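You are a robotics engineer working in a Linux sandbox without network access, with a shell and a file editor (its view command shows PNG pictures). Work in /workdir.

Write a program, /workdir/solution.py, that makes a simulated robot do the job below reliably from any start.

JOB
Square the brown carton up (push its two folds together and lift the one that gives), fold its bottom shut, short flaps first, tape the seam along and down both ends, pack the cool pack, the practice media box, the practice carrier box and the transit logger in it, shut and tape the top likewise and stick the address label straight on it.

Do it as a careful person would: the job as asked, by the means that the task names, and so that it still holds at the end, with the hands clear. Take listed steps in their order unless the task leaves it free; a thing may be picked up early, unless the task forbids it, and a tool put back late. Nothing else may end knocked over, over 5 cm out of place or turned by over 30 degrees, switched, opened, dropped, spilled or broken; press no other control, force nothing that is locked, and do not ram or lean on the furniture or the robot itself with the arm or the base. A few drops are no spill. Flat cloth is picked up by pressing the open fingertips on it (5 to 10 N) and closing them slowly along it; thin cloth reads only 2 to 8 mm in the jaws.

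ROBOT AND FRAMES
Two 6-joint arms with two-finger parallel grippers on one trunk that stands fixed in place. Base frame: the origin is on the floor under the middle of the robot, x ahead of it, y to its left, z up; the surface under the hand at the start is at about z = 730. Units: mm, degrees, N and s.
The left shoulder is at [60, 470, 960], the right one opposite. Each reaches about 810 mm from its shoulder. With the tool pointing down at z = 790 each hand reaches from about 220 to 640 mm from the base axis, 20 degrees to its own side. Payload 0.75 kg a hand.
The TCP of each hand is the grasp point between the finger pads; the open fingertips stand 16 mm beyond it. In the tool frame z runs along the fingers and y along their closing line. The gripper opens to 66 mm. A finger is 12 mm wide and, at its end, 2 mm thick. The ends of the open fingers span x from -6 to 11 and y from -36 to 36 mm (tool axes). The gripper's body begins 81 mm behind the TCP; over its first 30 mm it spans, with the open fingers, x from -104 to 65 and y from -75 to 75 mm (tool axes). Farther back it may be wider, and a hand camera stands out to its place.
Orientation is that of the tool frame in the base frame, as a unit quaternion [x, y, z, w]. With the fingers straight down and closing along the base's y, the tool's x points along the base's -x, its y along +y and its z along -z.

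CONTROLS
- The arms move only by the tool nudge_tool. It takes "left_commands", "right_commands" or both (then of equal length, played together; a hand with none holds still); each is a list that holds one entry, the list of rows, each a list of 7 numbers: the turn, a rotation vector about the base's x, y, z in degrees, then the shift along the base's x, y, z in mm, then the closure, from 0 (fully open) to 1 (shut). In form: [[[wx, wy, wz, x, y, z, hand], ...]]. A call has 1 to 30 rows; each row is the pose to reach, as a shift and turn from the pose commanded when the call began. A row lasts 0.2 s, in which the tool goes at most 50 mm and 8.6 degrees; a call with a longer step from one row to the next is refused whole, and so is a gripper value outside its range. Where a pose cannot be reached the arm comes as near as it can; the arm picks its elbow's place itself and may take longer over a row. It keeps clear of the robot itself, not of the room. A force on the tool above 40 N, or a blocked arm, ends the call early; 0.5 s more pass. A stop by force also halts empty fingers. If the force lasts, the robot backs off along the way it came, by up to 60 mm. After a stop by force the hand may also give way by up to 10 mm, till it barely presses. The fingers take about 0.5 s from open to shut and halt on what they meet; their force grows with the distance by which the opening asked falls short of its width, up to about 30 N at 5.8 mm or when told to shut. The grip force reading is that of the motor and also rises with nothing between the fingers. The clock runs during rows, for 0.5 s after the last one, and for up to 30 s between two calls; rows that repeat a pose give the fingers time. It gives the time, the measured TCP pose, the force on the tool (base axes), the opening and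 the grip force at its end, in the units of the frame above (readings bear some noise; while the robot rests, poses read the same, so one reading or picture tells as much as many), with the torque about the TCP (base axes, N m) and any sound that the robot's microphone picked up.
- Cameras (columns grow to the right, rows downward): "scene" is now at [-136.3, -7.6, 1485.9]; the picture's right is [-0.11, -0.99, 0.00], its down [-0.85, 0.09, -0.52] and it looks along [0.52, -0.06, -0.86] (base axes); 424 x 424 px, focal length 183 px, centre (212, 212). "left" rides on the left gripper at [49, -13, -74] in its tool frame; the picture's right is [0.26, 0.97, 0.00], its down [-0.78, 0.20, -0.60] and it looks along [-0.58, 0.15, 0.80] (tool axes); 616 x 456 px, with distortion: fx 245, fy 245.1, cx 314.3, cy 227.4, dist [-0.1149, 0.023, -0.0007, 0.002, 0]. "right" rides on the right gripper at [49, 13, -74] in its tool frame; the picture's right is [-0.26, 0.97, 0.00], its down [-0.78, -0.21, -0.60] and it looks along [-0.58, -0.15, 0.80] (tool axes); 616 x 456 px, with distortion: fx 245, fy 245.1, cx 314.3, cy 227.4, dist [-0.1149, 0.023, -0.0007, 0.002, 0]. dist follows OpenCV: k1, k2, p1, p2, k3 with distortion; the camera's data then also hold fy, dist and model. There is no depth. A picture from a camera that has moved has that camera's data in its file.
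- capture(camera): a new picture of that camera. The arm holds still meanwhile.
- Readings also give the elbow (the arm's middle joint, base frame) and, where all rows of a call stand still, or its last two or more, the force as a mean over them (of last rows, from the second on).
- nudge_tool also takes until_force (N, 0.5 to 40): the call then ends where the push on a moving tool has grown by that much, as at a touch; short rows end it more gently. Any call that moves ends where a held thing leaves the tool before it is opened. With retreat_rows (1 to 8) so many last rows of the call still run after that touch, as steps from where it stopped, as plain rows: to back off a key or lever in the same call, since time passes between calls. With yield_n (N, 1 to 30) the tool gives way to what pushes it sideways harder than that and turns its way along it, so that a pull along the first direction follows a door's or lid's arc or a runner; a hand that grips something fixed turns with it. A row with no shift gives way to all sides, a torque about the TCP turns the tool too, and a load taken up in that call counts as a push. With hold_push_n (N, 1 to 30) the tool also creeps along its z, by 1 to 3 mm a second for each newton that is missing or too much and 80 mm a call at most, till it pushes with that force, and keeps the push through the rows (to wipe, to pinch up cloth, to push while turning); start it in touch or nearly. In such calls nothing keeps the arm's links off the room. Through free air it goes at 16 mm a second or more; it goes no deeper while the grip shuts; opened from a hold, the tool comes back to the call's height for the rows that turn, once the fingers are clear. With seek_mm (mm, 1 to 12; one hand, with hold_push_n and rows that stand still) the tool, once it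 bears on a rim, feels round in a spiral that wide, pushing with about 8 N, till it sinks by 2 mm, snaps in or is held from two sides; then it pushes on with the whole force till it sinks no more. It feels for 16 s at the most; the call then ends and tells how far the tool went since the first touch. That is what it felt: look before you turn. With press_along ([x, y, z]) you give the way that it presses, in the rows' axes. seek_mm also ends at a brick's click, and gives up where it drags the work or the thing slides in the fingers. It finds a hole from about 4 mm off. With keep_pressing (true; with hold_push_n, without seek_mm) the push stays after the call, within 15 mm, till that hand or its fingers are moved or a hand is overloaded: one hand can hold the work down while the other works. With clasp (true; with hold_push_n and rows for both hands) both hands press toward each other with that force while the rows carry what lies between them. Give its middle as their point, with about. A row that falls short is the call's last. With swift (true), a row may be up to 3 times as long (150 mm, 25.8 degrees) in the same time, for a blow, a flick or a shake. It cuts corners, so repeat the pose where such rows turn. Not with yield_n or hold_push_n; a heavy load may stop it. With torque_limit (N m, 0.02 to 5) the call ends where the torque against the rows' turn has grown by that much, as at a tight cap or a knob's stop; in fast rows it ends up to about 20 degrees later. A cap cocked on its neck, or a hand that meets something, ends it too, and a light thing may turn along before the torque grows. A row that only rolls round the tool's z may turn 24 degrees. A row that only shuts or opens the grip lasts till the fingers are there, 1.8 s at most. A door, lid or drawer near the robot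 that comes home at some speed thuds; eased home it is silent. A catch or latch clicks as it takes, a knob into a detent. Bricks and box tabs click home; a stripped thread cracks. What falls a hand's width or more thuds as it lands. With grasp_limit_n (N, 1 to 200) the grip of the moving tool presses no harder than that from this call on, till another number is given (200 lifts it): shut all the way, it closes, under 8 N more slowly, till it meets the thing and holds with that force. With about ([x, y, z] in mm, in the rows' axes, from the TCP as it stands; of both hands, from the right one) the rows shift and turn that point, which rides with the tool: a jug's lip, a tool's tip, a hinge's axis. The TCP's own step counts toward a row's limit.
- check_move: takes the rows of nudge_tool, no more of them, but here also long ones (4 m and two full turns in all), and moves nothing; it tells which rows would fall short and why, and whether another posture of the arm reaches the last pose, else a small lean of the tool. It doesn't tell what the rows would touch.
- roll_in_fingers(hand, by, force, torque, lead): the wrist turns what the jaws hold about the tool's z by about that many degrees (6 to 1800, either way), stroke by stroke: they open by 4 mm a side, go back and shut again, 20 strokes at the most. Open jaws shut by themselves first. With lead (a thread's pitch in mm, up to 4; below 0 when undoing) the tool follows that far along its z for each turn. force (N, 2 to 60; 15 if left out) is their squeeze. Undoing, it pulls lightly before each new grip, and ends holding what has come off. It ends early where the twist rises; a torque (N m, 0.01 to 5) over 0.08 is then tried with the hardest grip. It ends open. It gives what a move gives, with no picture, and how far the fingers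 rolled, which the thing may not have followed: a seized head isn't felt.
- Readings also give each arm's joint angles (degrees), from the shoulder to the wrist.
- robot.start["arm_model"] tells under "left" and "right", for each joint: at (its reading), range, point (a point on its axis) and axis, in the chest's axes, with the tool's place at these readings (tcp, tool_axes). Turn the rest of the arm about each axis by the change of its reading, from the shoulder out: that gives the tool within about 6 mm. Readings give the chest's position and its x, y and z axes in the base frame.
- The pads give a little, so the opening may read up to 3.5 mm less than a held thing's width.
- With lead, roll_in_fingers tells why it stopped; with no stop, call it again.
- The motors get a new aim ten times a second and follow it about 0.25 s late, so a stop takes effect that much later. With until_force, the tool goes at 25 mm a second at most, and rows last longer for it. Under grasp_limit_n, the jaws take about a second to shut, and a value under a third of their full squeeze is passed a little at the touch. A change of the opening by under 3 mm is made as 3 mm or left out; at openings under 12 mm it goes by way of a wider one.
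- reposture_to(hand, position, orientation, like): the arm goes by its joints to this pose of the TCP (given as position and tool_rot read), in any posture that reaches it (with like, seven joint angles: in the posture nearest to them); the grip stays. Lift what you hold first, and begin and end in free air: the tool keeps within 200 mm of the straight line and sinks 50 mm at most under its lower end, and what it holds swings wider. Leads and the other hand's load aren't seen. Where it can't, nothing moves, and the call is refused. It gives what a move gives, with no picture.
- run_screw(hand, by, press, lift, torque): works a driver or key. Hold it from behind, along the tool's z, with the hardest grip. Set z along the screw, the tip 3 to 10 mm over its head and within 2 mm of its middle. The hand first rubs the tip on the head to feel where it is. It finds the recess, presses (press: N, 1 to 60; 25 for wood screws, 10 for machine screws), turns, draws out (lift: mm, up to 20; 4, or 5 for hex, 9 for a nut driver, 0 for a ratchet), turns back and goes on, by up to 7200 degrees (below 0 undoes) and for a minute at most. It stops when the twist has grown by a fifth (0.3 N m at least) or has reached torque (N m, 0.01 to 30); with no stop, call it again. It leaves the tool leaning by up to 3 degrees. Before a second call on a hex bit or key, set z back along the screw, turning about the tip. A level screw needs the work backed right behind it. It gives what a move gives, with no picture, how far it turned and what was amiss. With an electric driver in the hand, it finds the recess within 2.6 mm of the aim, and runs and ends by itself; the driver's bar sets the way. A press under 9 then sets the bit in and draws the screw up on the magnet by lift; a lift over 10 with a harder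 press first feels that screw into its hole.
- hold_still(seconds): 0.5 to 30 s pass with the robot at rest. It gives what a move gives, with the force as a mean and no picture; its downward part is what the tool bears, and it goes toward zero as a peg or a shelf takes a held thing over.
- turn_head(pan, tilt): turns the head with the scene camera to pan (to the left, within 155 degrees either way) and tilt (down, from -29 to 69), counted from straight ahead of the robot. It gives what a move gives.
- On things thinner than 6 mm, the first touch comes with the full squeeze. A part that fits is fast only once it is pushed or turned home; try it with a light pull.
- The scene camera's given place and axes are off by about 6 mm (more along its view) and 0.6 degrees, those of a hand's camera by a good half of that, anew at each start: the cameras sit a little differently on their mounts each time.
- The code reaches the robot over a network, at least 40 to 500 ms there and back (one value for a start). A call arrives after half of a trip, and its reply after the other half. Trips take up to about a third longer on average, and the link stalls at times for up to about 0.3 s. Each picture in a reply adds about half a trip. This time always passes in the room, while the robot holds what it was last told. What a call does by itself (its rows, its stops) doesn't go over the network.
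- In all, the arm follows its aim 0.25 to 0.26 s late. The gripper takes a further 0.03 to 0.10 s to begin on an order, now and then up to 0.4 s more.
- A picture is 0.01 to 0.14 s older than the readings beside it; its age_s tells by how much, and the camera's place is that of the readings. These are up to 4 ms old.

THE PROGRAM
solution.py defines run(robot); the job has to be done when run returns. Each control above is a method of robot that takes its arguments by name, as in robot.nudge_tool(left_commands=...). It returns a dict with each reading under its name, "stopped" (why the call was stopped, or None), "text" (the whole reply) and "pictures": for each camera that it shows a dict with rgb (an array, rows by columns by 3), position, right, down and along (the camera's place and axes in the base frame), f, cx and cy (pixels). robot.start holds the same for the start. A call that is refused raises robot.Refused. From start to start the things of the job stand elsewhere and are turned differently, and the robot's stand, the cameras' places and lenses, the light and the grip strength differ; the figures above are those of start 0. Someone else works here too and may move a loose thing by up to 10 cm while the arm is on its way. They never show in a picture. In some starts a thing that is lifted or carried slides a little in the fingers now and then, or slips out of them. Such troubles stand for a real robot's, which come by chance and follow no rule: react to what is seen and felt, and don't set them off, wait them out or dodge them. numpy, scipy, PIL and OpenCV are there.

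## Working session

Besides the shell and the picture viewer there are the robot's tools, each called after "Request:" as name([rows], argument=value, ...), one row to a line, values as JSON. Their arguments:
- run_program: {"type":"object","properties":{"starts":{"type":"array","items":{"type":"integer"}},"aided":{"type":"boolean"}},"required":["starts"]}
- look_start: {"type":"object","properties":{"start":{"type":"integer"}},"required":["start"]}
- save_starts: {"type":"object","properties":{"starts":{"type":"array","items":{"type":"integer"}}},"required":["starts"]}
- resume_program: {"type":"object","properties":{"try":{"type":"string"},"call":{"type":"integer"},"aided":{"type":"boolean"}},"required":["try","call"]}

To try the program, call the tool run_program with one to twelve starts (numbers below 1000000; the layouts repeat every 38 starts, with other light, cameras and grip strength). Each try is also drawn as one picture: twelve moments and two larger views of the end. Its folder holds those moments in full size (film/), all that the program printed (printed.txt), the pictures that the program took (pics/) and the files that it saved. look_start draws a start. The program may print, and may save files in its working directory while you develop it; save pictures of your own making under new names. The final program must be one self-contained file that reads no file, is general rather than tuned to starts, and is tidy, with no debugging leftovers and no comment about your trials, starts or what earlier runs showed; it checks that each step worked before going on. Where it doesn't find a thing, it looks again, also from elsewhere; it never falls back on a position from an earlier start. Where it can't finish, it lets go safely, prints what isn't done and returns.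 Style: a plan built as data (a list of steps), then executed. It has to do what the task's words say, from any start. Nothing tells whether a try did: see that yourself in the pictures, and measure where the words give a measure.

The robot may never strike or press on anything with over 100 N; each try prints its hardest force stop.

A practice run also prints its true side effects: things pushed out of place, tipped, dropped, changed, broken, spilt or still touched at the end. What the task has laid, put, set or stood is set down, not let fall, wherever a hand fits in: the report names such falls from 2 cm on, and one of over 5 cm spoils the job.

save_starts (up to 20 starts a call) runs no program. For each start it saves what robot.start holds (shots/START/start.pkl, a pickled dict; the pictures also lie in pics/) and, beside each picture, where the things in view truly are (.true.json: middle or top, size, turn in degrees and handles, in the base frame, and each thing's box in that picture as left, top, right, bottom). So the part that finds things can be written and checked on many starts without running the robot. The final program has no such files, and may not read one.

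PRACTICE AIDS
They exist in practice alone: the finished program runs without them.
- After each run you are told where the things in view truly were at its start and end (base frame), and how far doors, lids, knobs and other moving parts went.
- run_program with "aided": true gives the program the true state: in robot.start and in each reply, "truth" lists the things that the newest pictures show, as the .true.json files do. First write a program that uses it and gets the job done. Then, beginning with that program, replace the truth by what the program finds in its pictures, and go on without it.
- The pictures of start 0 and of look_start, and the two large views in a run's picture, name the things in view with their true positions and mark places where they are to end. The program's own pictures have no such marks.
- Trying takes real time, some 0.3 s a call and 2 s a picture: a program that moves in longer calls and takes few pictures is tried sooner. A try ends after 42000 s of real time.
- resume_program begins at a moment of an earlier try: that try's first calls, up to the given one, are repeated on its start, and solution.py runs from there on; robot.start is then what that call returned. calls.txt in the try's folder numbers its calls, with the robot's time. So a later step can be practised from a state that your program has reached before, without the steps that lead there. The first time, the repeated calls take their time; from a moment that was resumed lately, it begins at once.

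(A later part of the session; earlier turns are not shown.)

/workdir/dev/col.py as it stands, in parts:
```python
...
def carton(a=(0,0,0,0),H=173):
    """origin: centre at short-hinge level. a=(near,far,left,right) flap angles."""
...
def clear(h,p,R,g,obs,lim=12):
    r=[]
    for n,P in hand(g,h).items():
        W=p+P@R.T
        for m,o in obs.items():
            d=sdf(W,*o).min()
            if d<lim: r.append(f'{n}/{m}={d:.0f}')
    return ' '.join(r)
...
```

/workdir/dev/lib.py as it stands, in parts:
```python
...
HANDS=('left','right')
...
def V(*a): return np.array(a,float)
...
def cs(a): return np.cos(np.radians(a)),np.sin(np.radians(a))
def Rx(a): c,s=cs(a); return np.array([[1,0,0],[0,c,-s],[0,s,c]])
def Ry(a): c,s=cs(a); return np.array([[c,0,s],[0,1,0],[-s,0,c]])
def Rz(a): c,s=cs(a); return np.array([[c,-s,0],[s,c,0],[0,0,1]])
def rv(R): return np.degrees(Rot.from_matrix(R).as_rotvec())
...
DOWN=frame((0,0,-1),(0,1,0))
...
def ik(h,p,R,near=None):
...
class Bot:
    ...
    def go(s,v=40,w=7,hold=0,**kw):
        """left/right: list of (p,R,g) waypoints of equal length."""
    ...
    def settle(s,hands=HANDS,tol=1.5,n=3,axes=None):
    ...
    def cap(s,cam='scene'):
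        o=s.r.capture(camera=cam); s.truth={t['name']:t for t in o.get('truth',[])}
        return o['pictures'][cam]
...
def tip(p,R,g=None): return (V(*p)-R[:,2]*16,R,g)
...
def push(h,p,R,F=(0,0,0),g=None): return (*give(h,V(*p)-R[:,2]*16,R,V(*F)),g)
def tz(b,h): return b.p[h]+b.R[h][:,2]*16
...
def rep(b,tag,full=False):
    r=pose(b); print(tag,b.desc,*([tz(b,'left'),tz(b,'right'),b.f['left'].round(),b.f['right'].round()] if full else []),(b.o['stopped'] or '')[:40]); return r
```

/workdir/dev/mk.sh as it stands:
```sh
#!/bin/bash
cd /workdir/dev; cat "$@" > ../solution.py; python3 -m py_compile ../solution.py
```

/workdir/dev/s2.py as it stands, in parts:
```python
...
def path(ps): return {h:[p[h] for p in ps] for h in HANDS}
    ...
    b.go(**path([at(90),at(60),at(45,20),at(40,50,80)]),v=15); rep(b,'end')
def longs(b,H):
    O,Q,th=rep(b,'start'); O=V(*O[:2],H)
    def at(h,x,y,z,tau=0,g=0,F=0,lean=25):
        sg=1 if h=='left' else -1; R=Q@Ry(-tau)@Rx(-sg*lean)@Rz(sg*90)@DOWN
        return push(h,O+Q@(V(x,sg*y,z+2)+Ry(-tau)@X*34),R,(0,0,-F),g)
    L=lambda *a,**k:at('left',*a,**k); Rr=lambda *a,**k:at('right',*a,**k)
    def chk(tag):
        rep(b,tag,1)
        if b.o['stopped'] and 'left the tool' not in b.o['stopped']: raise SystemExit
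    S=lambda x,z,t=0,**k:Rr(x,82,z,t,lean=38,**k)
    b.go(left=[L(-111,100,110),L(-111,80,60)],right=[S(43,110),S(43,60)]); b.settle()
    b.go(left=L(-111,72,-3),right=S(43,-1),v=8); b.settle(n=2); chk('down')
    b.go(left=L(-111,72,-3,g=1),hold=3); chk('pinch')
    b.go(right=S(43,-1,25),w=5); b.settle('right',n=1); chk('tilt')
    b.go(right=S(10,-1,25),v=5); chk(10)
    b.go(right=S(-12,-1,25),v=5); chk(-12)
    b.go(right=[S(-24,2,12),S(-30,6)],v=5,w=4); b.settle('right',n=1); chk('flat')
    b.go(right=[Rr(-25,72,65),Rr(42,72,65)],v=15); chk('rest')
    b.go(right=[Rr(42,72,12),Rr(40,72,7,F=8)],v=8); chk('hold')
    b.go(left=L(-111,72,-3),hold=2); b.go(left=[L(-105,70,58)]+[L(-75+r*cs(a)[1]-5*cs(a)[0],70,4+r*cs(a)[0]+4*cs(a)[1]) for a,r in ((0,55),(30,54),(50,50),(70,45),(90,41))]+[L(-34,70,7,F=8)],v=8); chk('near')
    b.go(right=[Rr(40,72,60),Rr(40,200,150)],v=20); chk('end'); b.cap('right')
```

Request:
resume_program(try="039_start3", call=67, aided=true)

```text
start 3: the program ran to its end; ended at 144 s after 24 calls; force stops 0; side effects: none; picture: runs/043_start3/film.png
truly, at the start (base frame, mm): brown carton middle [420.0, -15.0, 732.0], turned -90.0 degrees; cool pack middle [367.0, 174.0, 742.0], turned 162.0 degrees; brown carton inside top [375.0, -15.0, 808.0], turned -90.0 degrees; practice media box middle [363.0, 392.0, 749.0], turned -106.0 degrees; practice carrier box middle [549.0, 256.0, 743.0], turned -108.0 degrees; transit logger middle [432.0, 276.0, 739.0], turned 107.0 degrees; address label middle [375.0, -535.0, 806.0], turned -90.0 degrees; brown carton back bottom flap middle [331.0, -165.0, 741.0], turned to 0.0 degrees (shut 90.0, open 0.0); brown carton back wall middle [420.0, -165.0, 741.0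], turned to 178.0 degrees (shut 90.0, open 0.0); brown carton front bottom flap middle [331.0, -15.0, 732.0], turned to 0.0 degrees (shut 90.0, open 0.0); brown carton left bottom flap middle [335.0, 20.0, 738.0], turned to 0.0 degrees (shut 90.0, open 0.0); brown carton left wall middle [420.0, 20.0, 738.0], turned to 2.0 degrees (shut 90.0, open 0.0); brown carton back top flap middle [509.0, -165.0, 741.0], turned to 0.0 degrees (shut 90.0, open 0.0); brown carton front top flap middle [509.0, -15.0, 732.0], turned to 0.0 degrees (shut 90.0, open 0.0); brown carton left top flap middle [505.0, 20.0, 738.0], turned to 0.0 degrees (shut 90.0, open 0.0); blue tape gun middle [444.0, -391.0, 759.0], turned 10.0 degrees
truly, at the end (base frame, mm): brown carton middle [342.0, -37.0, 856.0], turned -92.0 degrees; cool pack middle [367.0, 191.0, 742.0], turned 166.0 degrees; brown carton inside top [419.0, -40.0, 901.0], turned -92.0 degrees; practice media box middle [363.0, 392.0, 749.0], turned -106.0 degrees; practice carrier box middle [549.0, 256.0, 743.0], turned -108.0 degrees; transit logger middle [432.0, 276.0, 739.0], turned 107.0 degrees; address label middle [375.0, -535.0, 806.0], turned -90.0 degrees; brown carton front bottom flap middle [343.0, -37.0, 945.0], turned to 1.5 degrees (shut 90.0, open 0.0); brown carton back bottom flap middle [495.0, -43.0, 945.0], turned to 1.5 degrees (shut 90.0, open 0.0); brown carton left bottom flap middle [423.0, 42.0, 927.0], turned to 50.7 degrees (shut 90.0, open 0.0); brown carton right bottom flap middle [415.0, -123.0, 928.0], turned to 49.5 degrees (shut 90.0, open 0.0); brown carton back wall middle [496.0, -43.0, 856.0], turned to 90.0 degrees (shut 90.0, open 0.0); brown carton left wall middle [424.0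, 72.0, 856.0], turned to 90.0 degrees (shut 90.0, open 0.0); brown carton front top flap middle [343.0, -37.0, 768.0], turned to 0.5 degrees (shut 90.0, open 0.0); brown carton back top flap middle [496.0, -43.0, 768.0], turned to -0.7 degrees (shut 90.0, open 0.0); brown carton left top flap middle [424.0, 72.0, 772.0], turned to -0.0 degrees (shut 90.0, open 0.0)
truly, parts that move: brown carton back bottom flap turns from 90 (shut) to 0 (open) degrees: 0 at the start, -0.3 to 4.1 on the way, 1.5 at the end; brown carton back wall turns from 90 (shut) to 0 (open) degrees: 178 at the start, 90 to 178 on the way, 90 at the end; brown carton front bottom flap turns from 90 (shut) to 0 (open) degrees: 0 at the start, 0 to 4.1 on the way, 1.5 at the end; brown carton left bottom flap turns from 90 (shut) to 0 (open) degrees: 0 at the start, 0 to 51.1 on the way, 50.7 at the end; brown carton left wall turns from 90 (shut) to 0 (open) degrees: 2 at the start, 2 to 90 on the way, 90 at the end; brown carton back top flap turns from 90 (shut) to 0 (open) degrees: 0 at the start, -0.7 to 1.1 on the way, -0.7 at the end; brown carton front top flap turns from 90 (shut) to 0 (open) degrees: 0 at the start, -0.3 to 2 on the way, 0.5 at the end; brown carton left top flap turns from 90 (shut) to 0 (open) degrees: 0 at the start, 0 to 0 on the way, -0 at the end
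ht -7.9999974386790615 [ 30.9  65.4  11.3  46.1  97.3 130.1]
LIMIT left -2.28330097638397 [ 70.8  16.5 101.1 -19.4  19.4 177.3]
LIMIT right -8.0 [ 31.   66.7  11.2  45.9  97.8 129.7]
LIMIT left -2.4707065651376467 [ 71.4  15.1 100.5 -20.3  20.4 177.5]
LIMIT right -5.255490869604651 [ 30.8  63.4  14.   46.1  96.  129.3]
LIMIT left -2.4936201714153867 [ 71.5  14.7 100.5 -20.5  20.1 177.5]
LIMIT right -8.0 [ 30.8  64.4  11.2  46.2  97.4 130.2]
pre O=[390.5 -32.5 856.3] yaw=8.1 u=[  0.   -0.1 -57.3] roll=-0 th=87.4 lb=51 rb=49 [263.9 -48.4 953. ] [493.5 -30.4 945. ] [-3.  6. -0.] [ 1.  1. -4.] 
LIMIT left 0.5303932504528746 [ 69.2  15.4  99.8 -15.2  20.  170.9]
LIMIT right -8.0 [ 31.5  65.1  11.2  46.1  97.1 130.7]
0 O=[390.8 -32.5 856.3] yaw=8.0 u=[ -0.   -0.1 -57.3] roll=-0 th=87.4 lb=51 rb=49 [274.8 -46.7 951.5] [490.  -26.9 947.3] [-4.  6.  0.] [ 2.  2. -3.] 
LIMIT right -7.8861318627947075 [ 32.9  65.1  11.4  46.2  97.2 131.1]
10 O=[411.  -29.5 856.3] yaw=4.6 u=[ -0.    0.1 -57.3] roll=0 th=87.2 lb=51 rb=49 [297.2 -40.  950.2] [478.8 -16.2 948.6] [-4.  5.  1.] [ 1.  0. -3.] 
LIMIT right -0.33268146066195925 [ 34.   57.2  28.3  45.6  91.3 125.3]
20 O=[419.  -29.  856.3] yaw=1.6 u=[ -0.    0.1 -57.3] roll=0 th=88.4 fb=2 lb=51 rb=49 [308.3 -36.8 946.2] [469.8 -14.2 946.2] [-6.  6.  2.] [17. 11.  1.] 
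30 O=[416.2 -34.  856.3] yaw=-1.3 u=[ -0.    0.1 -57.3] roll=0 th=89.9 bb=3 fb=4 lb=51 rb=49 [308.8 -39.4 941. ] [466.6 -20.9 944.4] [-7.  5.  4.] [ 1. -1. -0.] 
45 O=[415.  -39.5 856.3] yaw=-3.1 u=[ -0.    0.1 -57.3] roll=0 th=89.9 bb=4 fb=4 lb=51 rb=49 [307.5 -44.5 932. ] [465.4 -29.5 941. ] [-8.  3.  7.] [18.  9.  6.] 
60 O=[416.  -41.2 856.3] yaw=-3.6 u=[  0.    0.1 -57.3] roll=0 th=89.9 bb=3 fb=4 lb=51 rb=49 [307.  -47.7 918.2] [466.7 -34.4 933.3] [-8.  1.  8.] [16.  7.  9.] 
75 O=[415.5 -42.5 856.3] yaw=-5.7 u=[  0.    0.1 -57.3] roll=0 th=89.9 bb=4 fb=3 lb=51 rb=49 [307.1 -47.7 904. ] [467.3 -36.1 928.6] [-6.  1.  9.] [15.  5. 16.] 
90 O=[416.5 -42.5 856.3] yaw=-5.7 u=[  0.    0.1 -57.3] roll=0 th=89.9 bb=4 fb=3 lb=51 rb=49 [307.1 -44.8 887. ] [469.2 -35.8 929.1] [-4. -1.  6.] [ 1. -5. 22.] 
LIMIT right -1.4726573171062043 [ 33.   54.9  17.8  46.1  98.5 134.5]
TEXT ['right hand out of reach, approached as far as the arm can: row 17 (row 17: the arm is stretched; short by 10.0 mm and 0.0 degrees)']
rel O=[419.  -40.  856.2] yaw=-2.4 u=[  0.   -0.  -57.3] roll=-0 th=90.0 lb=50 rb=49 [ 313.5  -44.7 1003.1] [ 465.8  -24.6 1024.7] [ 0. -1. -4.] [-2. -1.  0.]
```

```bash
cd /workdir
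cat > dev/r.py <<'E'
def run(robot):
    b=Bot(robot); O,Q,th=rep(b,'start'); O=V(*O[:2],905)
    def at(r,z):
        return {h:tip(O+Q@V(0,sg*(112-r),z+2),Q@Rx(-sg*15)@Rz(sg*90)@DOWN,0) for h,sg in (('left',1),('right',-1))}
    b.go(**at(25,110)); b.settle()
    for r in (25,50):
        b.go(**at(r,110))
        for z in (80,70,60,45,30,20,10,0,-8,0,10,20,30,45,60,70):
            b.go(**at(r,z),v=3); b.cap(); T=b.truth
            print(r,z,[T.get(f'brown carton {h} bottom flap',{}).get('now') for h in HANDS],*[np.r_[tz(b,h)[2]-907,b.f[h]] for h in HANDS])
E
dev/mk.sh lib.py s1.py s2.py s3.py r.py
```

```text
(no output)
```

Request:
resume_program(try="039_start3", call=67, aided=true)

```text
start 3: the program ran to its end; ended at 188 s after 71 calls; force stops 0; side effects: none; picture: runs/044_start3/film.png
truly, at the start (base frame, mm): brown carton middle [420.0, -15.0, 732.0], turned -90.0 degrees; cool pack middle [367.0, 174.0, 742.0], turned 162.0 degrees; brown carton inside top [375.0, -15.0, 808.0], turned -90.0 degrees; practice media box middle [363.0, 392.0, 749.0], turned -106.0 degrees; practice carrier box middle [549.0, 256.0, 743.0], turned -108.0 degrees; transit logger middle [432.0, 276.0, 739.0], turned 107.0 degrees; address label middle [375.0, -535.0, 806.0], turned -90.0 degrees; brown carton back bottom flap middle [331.0, -165.0, 741.0], turned to 0.0 degrees (shut 90.0, open 0.0); brown carton back wall middle [420.0, -165.0, 741.0], turned to 178.0 degrees (shut 90.0, open 0.0); brown carton front bottom flap middle [331.0, -15.0, 732.0], turned to 0.0 degrees (shut 90.0, open 0.0); brown carton left bottom flap middle [335.0, 20.0, 738.0], turned to 0.0 degrees (shut 90.0, open 0.0); brown carton left wall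 middle [420.0, 20.0, 738.0], turned to 2.0 degrees (shut 90.0, open 0.0); brown carton back top flap middle [509.0, -165.0, 741.0], turned to 0.0 degrees (shut 90.0, open 0.0); brown carton front top flap middle [509.0, -15.0, 732.0], turned to 0.0 degrees (shut 90.0, open 0.0); brown carton left top flap middle [505.0, 20.0, 738.0], turned to 0.0 degrees (shut 90.0, open 0.0); blue tape gun middle [444.0, -391.0, 759.0], turned 10.0 degrees
truly, at the end (base frame, mm): brown carton middle [312.0, -42.0, 856.0], turned -83.0 degrees; cool pack middle [367.0, 191.0, 742.0], turned 166.0 degrees; brown carton inside top [388.0, -32.0, 901.0], turned -83.0 degrees; practice media box middle [363.0, 392.0, 749.0], turned -106.0 degrees; practice carrier box middle [549.0, 256.0, 743.0], turned -108.0 degrees; transit logger middle [432.0, 276.0, 739.0], turned 107.0 degrees; address label middle [375.0, -535.0, 806.0], turned -90.0 degrees; brown carton left bottom flap middle [377.0, 47.0, 927.0], turned to 51.7 degrees (shut 90.0, open 0.0); brown carton right bottom flap middle [400.0, -116.0, 928.0], turned to 49.9 degrees (shut 90.0, open 0.0); brown carton front bottom flap middle [312.0, -42.0, 945.0], turned to 0.5 degrees (shut 90.0, open 0.0); brown carton back bottom flap middle [465.0, -26.0, 945.0], turned to 0.0 degrees (shut 90.0, open 0.0); brown carton left wall middle [374.0, 77.0, 856.0], turned to 88.2 degrees (shut 90.0, open 0.0); brown carton back wall middle [465.0, -26.0, 856.0], turned to 91.8 degrees (shut 90.0, open 0.0); brown carton left top flap middle [374.0, 77.0, 772.0], turned to 0.0 degrees (shut 90.0, open 0.0); brown carton right top flap middle [402.0, -145.0, 772.0], turned to 0.0 degrees (shut 90.0, open 0.0); brown carton front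 top flap middle [313.0, -42.0, 768.0], turned to 1.5 degrees (shut 90.0, open 0.0)
truly, parts that move: brown carton back bottom flap turns from 90 (shut) to 0 (open) degrees: 0 at the start, 0 to 0 on the way, 0 at the end; brown carton back wall turns from 90 (shut) to 0 (open) degrees: 178 at the start, 90.8 to 178 on the way, 91.8 at the end; brown carton front bottom flap turns from 90 (shut) to 0 (open) degrees: 0 at the start, 0 to 0.5 on the way, 0.5 at the end; brown carton left bottom flap turns from 90 (shut) to 0 (open) degrees: 0 at the start, 0 to 92.7 on the way, 51.7 at the end; brown carton left wall turns from 90 (shut) to 0 (open) degrees: 2 at the start, 2 to 89.2 on the way, 88.2 at the end; brown carton back top flap turns from 90 (shut) to 0 (open) degrees: 0 at the start, 0 to 0 on the way, 0 at the end; brown carton front top flap turns from 90 (shut) to 0 (open) degrees: 0 at the start, 0 to 1.5 on the way, 1.5 at the end; brown carton left top flap turns from 90 (shut) to 0 (open) degrees: 0 at the start, 0 to 0 on the way, 0 at the end
start O=[388.8 -34.2 856.3] yaw=7.2 u=[  0.1   0.  -57.3] roll=0 th=89.0 lb=51 rb=49 
25 80 [51.1, 49.9] [79.4 -0.1  0.3  2.8] [85.5  0.2  0.8  2. ]
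25 70 [51.1, 49.9] [69.8  0.6 -2.1  2.4] [76.7  0.4  0.6  2.5]
25 60 [51.1, 49.9] [59.5  2.2 -1.3  2.8] [66.1  1.2  2.2  3.5]
25 45 [51.1, 49.9] [45.7  1.6 -0.4  2. ] [51.   1.3  0.5  2.2]
25 30 [51.1, 49.9] [30.6  1.2 -0.8  2.7] [36.  -0.1  0.1  3.1]
25 20 [51.1, 51.1] [19.1 -1.4  1.7  2.2] [25.3  0.1 -0.7  3. ]
25 10 [60.2, 59.2] [12.3  1.1 -0.4  4.4] [17.8  0.9 -0.2  4.1]
25 0 [74.2, 70.3] [ 3.6  1.9 -2.4  6.3] [8.9 1.1 1.7 4.4]
25 -8 [86.1, 80.4] [-1.2  2.5 -2.9  8. ] [3.2 1.6 1.3 7.4]
25 0 [83.3, 79.3] [-0.5 -1.9  1.5  3.1] [ 3.4 -2.7 -1.5  1.2]
25 10 [74.3, 70.6] [ 2.6 -3.3  1.5  0.3] [ 8.8 -2.3 -2.5 -0.9]
25 20 [65.8, 64.9] [ 7.3 -1.5  2.1 -1.5] [13.1 -0.1 -0.2 -3. ]
25 30 [57.2, 56.9] [12.6  0.1 -0.2 -3.7] [19.9  2.7  0.4 -3.7]
25 45 [51.1, 49.9] [26.1  0.3 -0.7 -5.1] [33.8  1.   0.2 -4.4]
25 60 [51.1, 49.9] [40.2  0.1 -1.3 -4.6] [48.5  1.4  1.2 -4.1]
25 70 [51.1, 49.9] [51.5  1.6 -0.5 -2.7] [59.   1.5  1.2 -3.7]
50 80 [51.1, 49.9] [71.9  3.5 -5.4  2.4] [86.7  0.5  0.   3. ]
50 70 [51.1, 49.9] [63.4  4.1 -4.9  1.6] [75.8  0.9  0.9  3.3]
50 60 [51.1, 49.9] [55.2  2.8 -2.7  2.8] [64.8 -1.6 -2.4  1.4]
50 45 [51.1, 49.9] [40.7  1.6 -3.   2.9] [51.3  0.4  0.   3.3]
50 30 [56.7, 56.3] [30.5  0.3 -0.5  4.3] [37.7  0.1  1.6  3.9]
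50 20 [63.6, 63.6] [21.4  0.6 -0.8  4.4] [27.1  1.6  2.2  4. ]
50 10 [71.5, 71.4] [13.1 -0.4 -1.4  4.8] [17.4  0.5  0.2  4. ]
50 0 [82.6, 78.9] [ 3.1  0.  -1.6  5.3] [9.2 1.3 2.5 4.9]
50 -8 [92.6, 86.8] [-4.8  0.1 -1.6  5.6] [1.6 0.8 3.8 6.2]
50 0 [92.6, 86.8] [-4.9 -2.1  4.1  0.3] [ 1.3 -2.6 -1.9  1.2]
50 10 [84.9, 81.5] [ 1.2 -2.5  3.1 -0.1] [ 6.4  0.4  0.1 -0.4]
50 20 [78.8, 75.1] [ 5.8 -0.8  1.  -1.4] [12.6 -0.2 -1.4 -2.9]
50 30 [72.2, 69.2] [11.5 -0.4  1.  -3.1] [19.6  0.7  0.  -3.7]
50 45 [61.3, 59.2] [23.6  1.4 -1.8 -4. ] [33.3  1.   1.2 -4. ]
50 60 [51.7, 49.9] [39.2  1.2 -0.9 -3.8] [47.6  1.5  0.7 -4.9]
50 70 [51.7, 49.9] [49.8  0.3 -0.3 -3.7] [58.3  0.8  1.3 -4.8]
```

```bash
cd /workdir
cat > tmp/c1.py <<'E'
exec(open('/workdir/dev/col.py').read())
def at(h,u,y,z,tau=0,gap=66,lean=32,side=1,outer=False):
    sg=1 if h=='left' else -1; T=Ry(-side*tau); R=T@Rx(-sg*lean)@Rz(sg*90)@DOWN
    return tip(V(side*(77-u),sg*y,z+3.75)+T@X*side*(gap/2+1)*(-1 if outer else 1),R,1-gap/66)
for lean,y in ((32,90),(38,88)):
  print(lean,y)
  for tau,gap,a in ((0,66,0),(20,66,5),(45,66,28),(45,45,45),(45,25,74)):
   for h in HANDS:
    p=at(h,54,y,-7,tau,gap,lean); print('  ',tau,gap,clear(h,*p,carton((0,a,105,105))),ik(h,p[0]+V(389,-34,903),p[1]))
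E
python3 tmp/c1.py
```

```text
32 90
   0 66 f+/leftW=5 f+/left=-2 f-/farW=12 f-/far=12 cam/far=9 [ 37.8  31.3  78.7  31.4  53.4 112.5]
   0 66 f+/farW=12 f+/far=12 f-/rightW=5 f-/right=-2 cam/far=9 [ 31.   24.3  90.5  34.8  52.8 102.6]
   20 66 f+/leftW=3 f+/left=-2 f-/far=-2 [ 43.   22.4  93.5  22.2  30.2 111.3]
   20 66 f+/far=-2 f-/rightW=3 f-/right=-2 [ 35.8  15.3 104.8  32.   29.4  96.1]
   45 66 f+/leftW=-1 f+/left=-2 f-/far=0 rail/near=6 [  50.5   17.1  108.8  -80.2    7.4 -156.5]
   45 66 f+/far=0 f-/rightW=-1 f-/right=-2 rail/near=6 [  43.2    9.5  120.4 -156.1    3.4  -84.9]
   45 45 f+/leftW=-1 f+/left=-2 f-/far=1 rail/near=6 [  51.4   17.2  110.4  -92.6    7.9 -143.4]
   45 45 f+/far=1 f-/rightW=-1 f-/right=-2 rail/near=6 [  44.1    9.7  122.1 -157.     5.3  -83.5]
   45 25 f+/leftW=-1 f+/far=5 f+/left=-2 f-/far=-2 rail/near=6 [  52.2   17.4  111.8 -102.4    8.8 -133.1]
   45 25 f+/far=-2 f-/rightW=-1 f-/far=5 f-/right=-2 rail/near=6 [  44.9    9.9  123.6 -157.2    7.2  -82.6]
38 88
   0 66 f+/leftW=4 f+/left=-2 f-/farW=12 f-/far=12 cam/far=10 [ 36.3  30.4  82.9  40.6  49.7 104. ]
   0 66 f+/farW=12 f+/far=12 f-/rightW=4 f-/right=-2 cam/far=10 [29.1 24.  93.8 44.  50.7 93.8]
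   20 66 f+/leftW=2 f+/left=-2 f-/far=-2 [41.  22.2 96.5 38.8 27.3 94.5]
   20 66 f+/far=-2 f-/rightW=2 f-/right=-2 [ 33.4  15.6 107.1  48.9  29.   78.7]
   45 66 f+/leftW=-1 f+/left=-2 f-/far=0 [  47.9   17.2  110.9 -179.4    4.2  -58.9]
   45 66 f+/far=0 f-/rightW=-1 f-/right=-2 [ 40.1  10.1 121.9 140.6  10.2 -23.8]
   45 45 f+/leftW=-1 f+/left=-2 f-/far=1 [  48.7   17.3  112.5 -172.9    6.   -64.9]
   45 45 f+/far=1 f-/rightW=-1 f-/right=-2 [ 40.9  10.3 123.6 149.4  11.4 -32.1]
   45 25 f+/leftW=-1 f+/far=5 f+/left=-2 f-/far=-2 [  49.6   17.5  113.9 -169.4    7.7  -68. ]
   45 25 f+/far=-2 f-/rightW=-1 f-/far=5 f-/right=-2 [ 41.7  10.6 125.1 156.2  12.7 -38.5]
```

```bash
cd /workdir && cat > tmp/c1.py <<'E'
exec(open('/workdir/dev/col.py').read())
def at(h,u,y,z,tau=0,gap=66,lean=32,side=1,outer=False):
    sg=1 if h=='left' else -1; T=Ry(-side*tau); R=T@Rx(-sg*lean)@Rz(sg*90)@DOWN
    return tip(V(side*(77-u),sg*y,z+3.75)+T@X*side*(gap/2+1)*(-1 if outer else 1),R,1-gap/66)
for lean,y in ((32,86),(38,84)):
  print(lean,y)
  for tau,gap,a in ((0,66,0),(20,66,5),(42,66,28),(42,45,45),(42,25,74)):
   for h in HANDS:
    p=at(h,54,y,-6,tau,gap,lean,-1); print('  ',tau,gap,clear(h,*p,carton((a,0,100,100))),ik(h,p[0]+V(389,-34,903),p[1]))
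E
python3 tmp/c1.py
```

```text
32 86
   0 66 f+/nearW=12 f+/near=12 f-/leftW=8 f-/left=-1 [ 48.2  17.1 101.9  32.7  40.8 116.9]
   0 66 f+/rightW=8 f+/right=-1 f-/nearW=12 f-/near=12 [ 40.9   9.4 113.4  37.4  41.3 105.8]
   20 66 f+/near=-2 f-/leftW=6 f-/left=-2 [ 42.1  24.8  89.5  41.3  63.  119.3]
   20 66 f+/rightW=6 f+/right=-2 f-/near=-2 [ 35.   17.6 101.   42.   63.9 110.8]
   42 66 f+/near=3 f-/leftW=2 f-/left=-2 rail/far=2 [ 37.   36.1  75.   50.2  84.2 127. ]
   42 66 f+/rightW=2 f+/right=-2 f-/near=3 rail/far=2 [ 30.3  29.2  87.3  48.3  85.3 118.9]
   42 45 f+/near=1 f-/leftW=2 f-/left=-2 rail/far=2 cam/far=12 [ 36.5  37.8  73.3  50.1  84.5 126.7]
   42 45 f+/rightW=2 f+/right=-2 f-/near=1 rail/far=2 cam/far=12 [ 29.8  30.9  85.6  48.1  85.6 118.5]
   42 25 f+/near=-1 f-/leftW=2 f-/near=2 f-/left=-2 rail/far=2 cam/far=2 [ 36.   39.5  71.5  49.9  84.9 126.4]
   42 25 f+/rightW=2 f+/near=2 f+/right=-2 f-/near=-1 rail/far=2 cam/far=2 [ 29.4  32.7  84.   47.9  85.8 118.2]
38 84
   0 66 f+/nearW=12 f+/near=12 f-/leftW=7 f-/left=-2 [ 46.6  16.4 105.9  44.7  37.  104.9]
   0 66 f+/rightW=7 f+/right=-2 f-/nearW=12 f-/near=12 [ 38.9   9.1 116.8  49.4  39.2  93.5]
   20 66 f+/near=-2 f-/leftW=5 f-/left=-2 [ 40.8  23.3  94.4  48.8  58.6 112.6]
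   20 66 f+/rightW=5 f+/right=-2 f-/near=-2 [ 33.4  16.6 105.2  49.3  60.8 104.1]
   42 66 f+/near=3 f-/leftW=0 f-/left=-2 rail/far=11 [ 36.1  33.7  81.3  55.4  79.1 122.6]
   42 66 f+/rightW=0 f+/right=-2 f-/near=3 rail/far=11 [ 29.1  27.4  92.4  53.5  81.3 115. ]
   42 45 f+/near=1 f-/leftW=0 f-/left=-2 rail/far=10 cam/far=12 [ 35.5  35.4  79.6  55.2  79.4 122.3]
   42 45 f+/rightW=0 f+/right=-2 f-/near=1 rail/far=10 cam/far=12 [ 28.6  29.2  90.8  53.3  81.5 114.5]
   42 25 f+/near=-2 f-/leftW=0 f-/near=2 f-/left=-2 rail/far=10 cam/far=2 [ 35.   37.1  78.   55.1  79.8 122. ]
   42 25 f+/rightW=0 f+/near=2 f+/right=-2 f-/near=-2 rail/far=10 cam/far=2 [ 28.1  30.9  89.3  53.1  81.8 114.2]
```

```bash
cd /workdir && python3 - <<'E'
s=open('dev/s2.py').read()
i=s.index("def longs(")
s=s[:i]+'''def longs(b,H):
    O,Q,th=rep(b,'start'); O=V(*O[:2],H+3.75)
    def at(h,x,y,z,tau=0,gap=66,lean=48,F=0,finger=1,Fx=0):
        sg=1 if h=='left' else -1; T=Ry(tau); R=Q@T@Rx(-sg*lean)@Rz(sg*90)@DOWN
        return push(h,O+Q@(V(x,sg*y,z)-T@X*finger*(gap/2+1)),R,Q@V(Fx,0,-F),1-gap/66)
    both=lambda *a,**k:{h:at(h,*a,**k) for h in HANDS}
    def chk(tag):
        rep(b,tag,1)
        if b.o['stopped'] and 'left the tool' not in b.o['stopped']: raise SystemExit
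    b.go(**path([both(-34,120,110),both(-34,84,50)])); b.settle()
    b.go(**both(-28,84,-4,F=5),v=8); b.settle(n=2,axes=V(1,1,0)); chk('down')
    b.go(**path([both(-23,84,-5,t,F=7) for t in (12,24,35)]),w=4); b.settle(n=1,axes=V(1,1,0)); chk('tilt')
    for gap in (56,46,38,32):
        b.go(**both(-23,84,-5,35,gap,F=9),v=2); chk(gap)
    b.go(**path([both(-50,84,12,t,gap,F=3,finger=-1) for t,gap in ((24,40),(17,50),(12,66))]),v=3,w=3); chk('open')
    b.go(**path([both(-42,84,7,5,F=3,finger=-1),both(-40,84,3,0,F=4,finger=-1)]),v=3,w=3); chk('flat')
    b.go(right=[at('right',-40,84,25,finger=-1),at('right',-40,84,25,lean=20)],v=15); b.settle('right',n=1)
    b.go(right=at('right',-40,84,2,lean=20,F=14),v=6); chk('hold')
    L=lambda x,z,**k:at('left',x,20,z,lean=20,**k)
    b.go(left=[at('left',-40,84,100,finger=-1),L(100,105),L(100,58)],v=20); b.settle('left'); chk('over')
    b.go(left=[L(77-r*cs(a)[1]+4*cs(a)[0],r*cs(a)[0]+3*cs(a)[1],Fx=-3*cs(a)[0],F=3*cs(a)[1]) for a,r in ((0,58),(30,56),(50,52),(70,46))],v=6); chk(70)
    b.go(left=L(34,2,F=12),v=5); b.settle('left',n=2,axes=V(1,1,0)); chk('far')
    b.go(right=[at('right',-40,84,60,lean=20),at('right',-40,200,150,lean=20)],v=20); chk('end'); b.cap('right')
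'''
open('dev/s2.py','w').write(s)
E
cat > dev/r.py <<'E'
def run(robot):
    b=Bot(robot); longs(b,903)
E
dev/mk.sh lib.py s1.py s2.py s3.py r.py
```

```text
(no output)
```

Request:
resume_program(try="039_start3", call=67, aided=true)

```text
start 3: the program ran to its end; ended at 170 s after 41 calls; force stops 0; side effects: course carton front bottom is still touched; picture: runs/045_start3/film.png
truly, at the start (base frame, mm): brown carton middle [420.0, -15.0, 732.0], turned -90.0 degrees; cool pack middle [367.0, 174.0, 742.0], turned 162.0 degrees; brown carton inside top [375.0, -15.0, 808.0], turned -90.0 degrees; practice media box middle [363.0, 392.0, 749.0], turned -106.0 degrees; practice carrier box middle [549.0, 256.0, 743.0], turned -108.0 degrees; transit logger middle [432.0, 276.0, 739.0], turned 107.0 degrees; address label middle [375.0, -535.0, 806.0], turned -90.0 degrees; brown carton back bottom flap middle [331.0, -165.0, 741.0], turned to 0.0 degrees (shut 90.0, open 0.0); brown carton back wall middle [420.0, -165.0, 741.0], turned to 178.0 degrees (shut 90.0, open 0.0); brown carton front bottom flap middle [331.0, -15.0, 732.0], turned to 0.0 degrees (shut 90.0, open 0.0); brown carton left bottom flap middle [335.0, 20.0, 738.0], turned to 0.0 degrees (shut 90.0, open 0.0); brown carton left wall middle [420.0, 20.0, 738.0], turned to 2.0 degrees (shut 90.0, open 0.0); brown carton back top flap middle [509.0, -165.0, 741.0], turned to 0.0 degrees (shut 90.0, open 0.0); brown carton front top flap middle [509.0, -15.0, 732.0], turned to 0.0 degrees (shut 90.0, open 0.0); brown carton left top flap middle [505.0, 20.0, 738.0], turned to 0.0 degrees (shut 90.0, open 0.0); blue tape gun middle [444.0, -391.0, 759.0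], turned 10.0 degrees
truly, at the end (base frame, mm): brown carton middle [320.0, -19.0, 856.0], turned -77.0 degrees; cool pack middle [367.0, 191.0, 742.0], turned 166.0 degrees; brown carton inside top [395.0, -2.0, 901.0], turned -77.0 degrees; practice media box middle [363.0, 392.0, 749.0], turned -106.0 degrees; practice carrier box middle [549.0, 256.0, 743.0], turned -108.0 degrees; transit logger middle [432.0, 276.0, 739.0], turned 107.0 degrees; address label middle [375.0, -535.0, 806.0], turned -90.0 degrees; brown carton front bottom flap middle [319.0, -19.0, 945.0], turned to -1.2 degrees (shut 90.0, open 0.0); brown carton left bottom flap middle [377.0, 70.0, 920.0], turned to 63.0 degrees (shut 90.0, open 0.0); brown carton right bottom flap middle [415.0, -81.0, 921.0], turned to 62.8 degrees (shut 90.0, open 0.0); brown carton back bottom flap middle [472.0, 8.0, 945.0], turned to -1.4 degrees (shut 90.0, open 0.0); brown carton back wall middle [471.0, 7.0, 856.0], turned to 93.1 degrees (shut 90.0, open 0.0); brown carton left wall middle [371.0, 103.0, 856.0], turned to 86.9 degrees (shut 90.0, open 0.0); brown carton right wall middle [421.0, -115.0, 856.0], turned to 86.9 degrees (shut 90.0, open 0.0); brown carton front top flap middle [320.0, -19.0, 768.0], turned to 0.6 degrees (shut 90.0, open 0.0); brown carton back top flap middle [467.0, 6.0, 768.0], turned to 6.7 degrees (shut 90.0, open 0.0)
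truly, parts that move: brown carton back bottom flap turns from 90 (shut) to 0 (open) degrees: 0 at the start, -3.3 to 0 on the way, -1.4 at the end; brown carton back wall turns from 90 (shut) to 0 (open) degrees: 178 at the start, 91 to 178 on the way, 93.1 at the end; brown carton front bottom flap turns from 90 (shut) to 0 (open) degrees: 0 at the start, -4.4 to 34.3 on the way, -1.2 at the end; brown carton left bottom flap turns from 90 (shut) to 0 (open) degrees: 0 at the start, 0 to 112.9 on the way, 63 at the end; brown carton left wall turns from 90 (shut) to 0 (open) degrees: 2 at the start, 2 to 89 on the way, 86.9 at the end; brown carton back top flap turns from 90 (shut) to 0 (open) degrees: 0 at the start, 0 to 6.7 on the way, 6.7 at the end; brown carton front top flap turns from 90 (shut) to 0 (open) degrees: 0 at the start, -6 to 1.5 on the way, 0.6 at the end; brown carton left top flap turns from 90 (shut) to 0 (open) degrees: 0 at the start, 0 to 0 on the way, 0 at the end
start O=[388.8 -34.2 856.3] yaw=7.2 u=[  0.1   0.  -57.3] roll=0 th=89.0 lb=51 rb=49 
down O=[389.3 -33.5 856.3] yaw=7.3 u=[ -0.1  -0.  -57.3] roll=0 th=89.0 lb=112 rb=107 [313.9  44.1 897.1] [ 334.5 -127.5  899.3] [ 3. -9.  4.] [-5. -0.  6.] 
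tilt O=[394.5 -31.2 856.3] yaw=7.4 u=[  0.    0.  -57.3] roll=0 th=89.0 fb=9 lb=97 rb=97 [325.2  46.2 922. ] [ 348.5 -125.7  922.1] [-5.  2. 16.] [-1.  1. 13.] 
56 O=[395.2 -31.2 856.3] yaw=7.7 u=[ -0.    0.  -57.3] roll=0 th=88.7 fb=14 lb=97 rb=97 [327.1  46.8 919.2] [ 349.9 -126.2  920.7] [-4.  1. 19.] [-5. -2. 19.] 
46 O=[399.7 -30.5 856.1] yaw=7.7 u=[ -0.   -0.  -57.3] roll=0 th=88.5 fb=21 lb=98 rb=97 [332.5  48.1 916. ] [ 355.2 -125.8  917.8] [-5.  3. 16.] [-5. -2. 17.] 
38 O=[399.8 -30.5 856.1] yaw=7.7 u=[ -0.1  -0.  -57.3] roll=0 th=88.6 fb=28 lb=98 rb=97 [336.   48.5 913.9] [ 359.4 -125.2  915.5] [-4.  3. 18.] [-6. -3. 19.] 
32 O=[402.2 -30.2 856. ] yaw=7.8 u=[ -0.2   0.  -57.3] roll=0 th=88.4 fb=34 lb=97 rb=97 [338.7  48.8 912.3] [ 361.3 -125.1  913.5] [-3.  2. 18.] [-5. -4. 18.] 
open O=[429.6 -27.3 854. ] yaw=9.4 u=[ -1.5  -0.3 -57.3] roll=-0 th=87.7 fb=15 lb=109 rb=108 ft=-6 [353.4  47.6 904.6] [ 378.8 -121.3  906.2] [ 3. -6.  4.] [3. 3. 4.] 
flat O=[424.8 -27.9 855.6] yaw=9.0 u=[ -0.6  -0.1 -57.3] roll=-0 th=87.7 fb=15 lb=105 rb=107 [368.8  52.  900.9] [ 391.9 -122.1  901.1] [ 5. -5.  5.] [5. 4. 3.] 
hold O=[417.3 -13.8 856.1] yaw=4.0 u=[ -0.2  -0.  -57.3] roll=-0 th=87.3 fb=12 lb=103 rb=70 [367.6  53.6 898.8] [ 325.8 -133.6  904.8] [ 2. -2.  2.] [ 1. -0. 13.] 
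LIMIT left -7.999913444025195 [ 46.5  46.5  35.   11.8  82.3 143.8]
over O=[419.9 -13.5 856.1] yaw=3.2 u=[ -0.1  -0.  -57.3] roll=0 th=88.5 fb=12 lb=83 rb=70 [452.1  -6.7 967.6] [ 326.2 -133.6  904.7] [ 11. -11.   2.] [ 2.  0. 12.] 
70 O=[419.3 -13.5 856.2] yaw=3.2 u=[ -0.2  -0.1 -57.3] roll=-0 th=88.5 fb=3 lb=63 rb=70 [395.6 -14.2 966.1] [ 326.  -133.5  904.6] [ 7. -4. 22.] [ 1. -2. 14.] 
far O=[400.6  -5.5 856.2] yaw=12.2 u=[ -0.1   0.1 -57.3] roll=0 th=86.9 fb=-3 lb=63 rb=70 [380.1  -5.3 897.4] [ 324.5 -132.5  904.6] [-6.  9. -1.] [ 1.  1. 10.] 
end O=[395.6  -6.  856.1] yaw=12.8 u=[ -0.1  -0.  -57.3] roll=-0 th=86.9 lb=63 rb=62 bt=6 [376.7  -7.2 897.4] [ 343.8 -240.5 1057.9] [-5.  8. -0.] [ 1.  1. -4.]
```

```bash
cd /workdir
python3 - <<'E'
s=open('dev/s2.py').read()
i=s.index("def longs(")
s=s[:i]+'''def longs(b,H):
    O,Q,th=rep(b,'start'); B=[V(*O[:2],H+3.75),Q]
    def at(h,x,y,z,tau=0,lean=38,F=0,finger=1,Fx=0,g=0):
        O,Q=B; sg=1 if h=='left' else -1; T=Ry(tau); R=Q@T@Rx(-sg*lean)@Rz(sg*90)@DOWN
        return push(h,O+Q@(V(x,sg*y,z)-T@X*finger*34),R,Q@V(Fx,0,-F),g)
    L=lambda *a,**k:at('left',*a,**k); Rr=lambda *a,**k:at('right',*a,**k)
    def chk(tag):
        rep(b,tag,1); R=b.R['right']; e=R[:,1]*34*np.sign(R[:,1]@B[1][:,0]); print('   est',B[0],rv(B[1])[2].round(1),'outer',B[1].T@(tz(b,'right')-e-B[0])+X*77)
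        if b.o['stopped'] and 'left the tool' not in b.o['stopped']: raise SystemExit
    b.go(left=[L(111,100,110,lean=25),L(111,66,55,lean=25)],right=[Rr(-34,120,110),Rr(-34,84,50)]); b.settle()
    b.go(left=L(111,66,-5,lean=25,F=3),right=Rr(-30,84,-3,F=4),v=8); b.settle(n=2,axes=V(1,1,0)); chk('down')
    b.go(left=L(111,66,-5,lean=25,F=6,g=1),hold=3); chk('pinch')
    p0,R0,B0=tz(b,'left'),b.R['left'],list(B)
    def follow():
        D=Rz(rv(b.R['left']@R0.T)[2]); p=tz(b,'left'); B[0]=V(*(p+D@(B0[0]-p0))[:2],B0[0][2]); B[1]=D@B0[1]
    b.go(right=[Rr(-28,84,-4,t,F=5) for t in (12,24,35)],w=5); follow(); chk('tilt')
    for u in (10,18,24,24):
        b.go(right=Rr(u-77,84,35,35,finger=-1,F=6,Fx=7),v=5); follow(); chk(u)
    arc=lambda a,r:(-77+r*cs(a)[1]-3*cs(a)[0],r*cs(a)[0]+3*cs(a)[1])
    for a,r,tau,y in ((45,50,25,80),(60,52,10,75),(75,47,0,70),(90,42,0,70)):
        x,z=arc(a,r); b.go(right=Rr(x,y,z,tau,lean=38,finger=-1,F=4*cs(a)[1],Fx=5*cs(a)[0]),v=5,w=4); follow(); chk(a)
    b.go(right=[Rr(-40,70,66,finger=-1),Rr(-42,80,66,lean=20)],v=15); follow(); b.settle('right',n=1); chk('rest')
    b.go(right=[Rr(-42,80,10,lean=20),Rr(-42,80,2,lean=20,F=14)],v=8); chk('hold')
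    b.go(left=L(111,66,-5,lean=25),hold=2); b.go(left=[L(104,50,60,lean=25),L(104,20,60,lean=25)],v=20); b.settle('left'); chk('over')
    b.go(left=[L(-arc(a,r)[0],20,arc(a,r)[1],lean=22,Fx=-4*cs(a)[0],F=3*cs(a)[1]) for a,r in ((0,58),(30,56),(50,52),(70,46))],v=6); chk(70)
    b.go(left=L(34,20,2,F=12,lean=20),v=5); b.settle('left',n=2,axes=V(1,1,0)); chk('far')
    b.go(right=[Rr(-40,84,60,lean=20),Rr(-40,200,150,lean=20)],v=20); chk('end'); b.cap('right')
'''
open('dev/s2.py','w').write(s)
E
dev/mk.sh lib.py s1.py s2.py s3.py r.py
```

```text
(no output)
```

Request:
resume_program(try="039_start3", call=67, aided=true)

```text
start 3: the program ran to its end; ended at 147 s after 28 calls; force stops 1, the hardest at 40 N; side effects: course carton back is still touched; course carton back bottom is still touched; course carton front bottom is still touched; course carton left bottom is still touched; picture: runs/046_start3/film.png
truly, at the start (base frame, mm): brown carton middle [420.0, -15.0, 732.0], turned -90.0 degrees; cool pack middle [367.0, 174.0, 742.0], turned 162.0 degrees; brown carton inside top [375.0, -15.0, 808.0], turned -90.0 degrees; practice media box middle [363.0, 392.0, 749.0], turned -106.0 degrees; practice carrier box middle [549.0, 256.0, 743.0], turned -108.0 degrees; transit logger middle [432.0, 276.0, 739.0], turned 107.0 degrees; address label middle [375.0, -535.0, 806.0], turned -90.0 degrees; brown carton back bottom flap middle [331.0, -165.0, 741.0], turned to 0.0 degrees (shut 90.0, open 0.0); brown carton back wall middle [420.0, -165.0, 741.0], turned to 178.0 degrees (shut 90.0, open 0.0); brown carton front bottom flap middle [331.0, -15.0, 732.0], turned to 0.0 degrees (shut 90.0, open 0.0); brown carton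 left bottom flap middle [335.0, 20.0, 738.0], turned to 0.0 degrees (shut 90.0, open 0.0); brown carton left wall middle [420.0, 20.0, 738.0], turned to 2.0 degrees (shut 90.0, open 0.0); brown carton back top flap middle [509.0, -165.0, 741.0], turned to 0.0 degrees (shut 90.0, open 0.0); brown carton front top flap middle [509.0, -15.0, 732.0], turned to 0.0 degrees (shut 90.0, open 0.0); brown carton left top flap middle [505.0, 20.0, 738.0], turned to 0.0 degrees (shut 90.0, open 0.0); blue tape gun middle [444.0, -391.0, 759.0], turned 10.0 degrees
truly, at the end (base frame, mm): brown carton middle [390.0, -27.0, 858.0], turned -64.0 degrees; cool pack middle [367.0, 191.0, 742.0], turned 166.0 degrees; brown carton inside top [461.0, 8.0, 900.0], turned -64.0 degrees; practice media box middle [363.0, 392.0, 749.0], turned -106.0 degrees; practice carrier box middle [549.0, 256.0, 743.0], turned -108.0 degrees; transit logger middle [432.0, 276.0, 739.0], turned 107.0 degrees; address label middle [375.0, -535.0, 806.0], turned -90.0 degrees; brown carton right bottom flap middle [498.0, -64.0, 921.0], turned to 61.3 degrees (shut 90.0, open 0.0); brown carton left bottom flap middle [428.0, 71.0, 904.0], turned to 86.7 degrees (shut 90.0, open 0.0); brown carton back bottom flap middle [534.0, 38.0, 941.0], turned to -1.5 degrees (shut 90.0, open 0.0); brown carton front bottom flap middle [399.0, -23.0, 947.0], turned to 8.8 degrees (shut 90.0, open 0.0); brown carton back wall middle [530.0, 36.0, 853.0], turned to 92.3 degrees (shut 90.0, open 0.0); brown carton right wall middle [510.0, -96.0, 856.0], turned to 87.7 degrees (shut 90.0, open 0.0); brown carton left wall middle [411.0, 105.0, 855.0], turned to 87.7 degrees (shut 90.0, open 0.0); brown carton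 back top flap middle [517.0, 29.0, 766.0], turned to 17.4 degrees (shut 90.0, open 0.0); brown carton left top flap middle [408.0, 102.0, 771.0], turned to 1.5 degrees (shut 90.0, open 0.0)
truly, parts that move: brown carton back bottom flap turns from 90 (shut) to 0 (open) degrees: 0 at the start, -3.7 to 0 on the way, -1.5 at the end; brown carton back wall turns from 90 (shut) to 0 (open) degrees: 178 at the start, 87.5 to 178 on the way, 92.3 at the end; brown carton front bottom flap turns from 90 (shut) to 0 (open) degrees: 0 at the start, 0 to 17.2 on the way, 8.8 at the end; brown carton left bottom flap turns from 90 (shut) to 0 (open) degrees: 0 at the start, 0 to 97.5 on the way, 86.7 at the end; brown carton left wall turns from 90 (shut) to 0 (open) degrees: 2 at the start, 2 to 92.4 on the way, 87.7 at the end; brown carton back top flap turns from 90 (shut) to 0 (open) degrees: 0 at the start, 0 to 18.8 on the way, 17.4 at the end; brown carton front top flap turns from 90 (shut) to 0 (open) degrees: 0 at the start, 0 to 0 on the way, 0 at the end; brown carton left top flap turns from 90 (shut) to 0 (open) degrees: 0 at the start, 0 to 3 on the way, 1.5 at the end
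.1] [-6.  3.  4.] [-4. -1.  6.] 
   est [388.8 -34.2 906.8] 7.2 outer [-22.1 -88.4  -4.1]
pinch O=[385.8 -36.  856.3] yaw=8.1 u=[  0.    0.  -57.3] roll=-0 th=92.5 lb=97 rb=100 [453.9  43.6 900.2] [ 335.7 -130.7  902. ] [-1. -1.  8.] [-3. -1.  4.] 
   est [388.8 -34.2 906.8] 7.2 outer [-21.8 -88.7  -4.1]
tilt O=[386.5 -36.  856.2] yaw=8.4 u=[  0.    0.  -57.3] roll=0 th=92.4 fb=13 lb=97 rb=106 [454.7  43.7 900. ] [ 342.9 -129.5  918.4] [ 1. -3.  9.] [-6. -2.  6.] 
   est [389.6 -34.1 906.8] 7.2 outer [ -9.2 -88.8  31.1]
10 O=[400.  -32.2 856.2] yaw=12.9 u=[  0.1   0.1 -57.3] roll=0 th=90.2 fb=13 lb=91 rb=105 bt=5 [462.2  49.5 899.7] [ 364.1 -126.   918.8] [ 3. -1.  7.] [-11.  -3.   7.] 
   est [400.4 -30.9 906.8] 9.7 outer [ -2.5 -86.2  31.7]
18 O=[413.4 -29.8 856. ] yaw=18.4 u=[ -0.1  -0.  -57.3] roll=0 th=87.9 fb=13 lb=86 rb=105 bt=7 [468.   54.7 899.5] [ 387.4 -124.1  918.9] [ 5. -2.  7.] [-12.  -4.   9.] 
   est [407.7 -26.9 906.8] 10.7 outer [ 11.2 -90.7  31.7]
24 O=[424.  -26.5 855.8] yaw=21.6 u=[ -0.4  -0.2 -57.3] roll=-0 th=87.8 bb=-2 fb=13 lb=86 rb=104 bt=11 [473.9  60.5 898.5] [ 403.7 -121.4  918.9] [ 4. -1.  5.] [-13.  -6.   8.] 
   est [414.7 -21.9 906.8] 11.5 outer [ 18.7 -94.6  31.7]
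24 O=[430.2 -24.8 855.6] yaw=23.5 u=[ -0.6  -0.3 -57.3] roll=-0 th=87.8 bb=-3 fb=13 lb=86 rb=104 bt=13 [477.1  64.  898.1] [ 414.1 -119.1  918.6] [6. 0. 6.] [-15.  -8.   9.] 
   est [418.9 -19.  906.8] 12.2 outer [ 23.4 -96.   31.5]
45 O=[433.6 -22.7 855.6] yaw=24.1 u=[ -1.1  -0.5 -57.3] roll=-0 th=87.9 bb=-3 fb=15 lb=86 rb=97 bt=14 [479.6  66.8 897.4] [ 427.3 -114.1  918.6] [6. 2. 5.] [-5. -6.  5.] 
   est [422.  -16.7 906.8] 12.5 outer [ 30.9 -95.2  27.6]
60 O=[442.  -14.8 854.9] yaw=25.3 u=[ -1.6  -0.7 -57.3] roll=0 th=87.8 bb=-3 fb=16 lb=87 rb=72 bt=18 [487.2  75.9 895.6] [ 444.  -104.9  926. ] [6. 6. 6.] [-3. -7. 12.] 
   est [430.9  -8.5 906.8] 13.5 outer [ 34.  -95.6  26.4]
75 O=[452.2  -4.8 854.2] yaw=26.4 u=[ -1.4  -0.5 -57.3] roll=0 th=87.6 bb=-2 fb=17 lb=87 rb=73 bt=18 lt=3 [495.7  86.3 895.6] [457.8 -95.  930.1] [ 4. 11.  6.] [ -9. -16.  24.] 
   est [441.    0.8 906.8] 14.6 outer [ 35.2 -95.   24.6]
STOP stopped in row 4 (right hand): the force on the tool passed its limit at 40 N (the reading
90 O=[460.3   4.5 855.3] yaw=26.3 u=[ -1.9  -0.8 -57.3] roll=0 th=87.7 bb=-1 fb=9 lb=86 rb=61 bt=17 [504.   94.8 896.4] [460.9 -87.3 930.1] [1. 1. 2.] [4. 1. 3.] stopped in row 4 (right hand): the force
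   est [452.9   7.3 906.8] 16.9 outer [ 23.4 -89.9  24.6]
```

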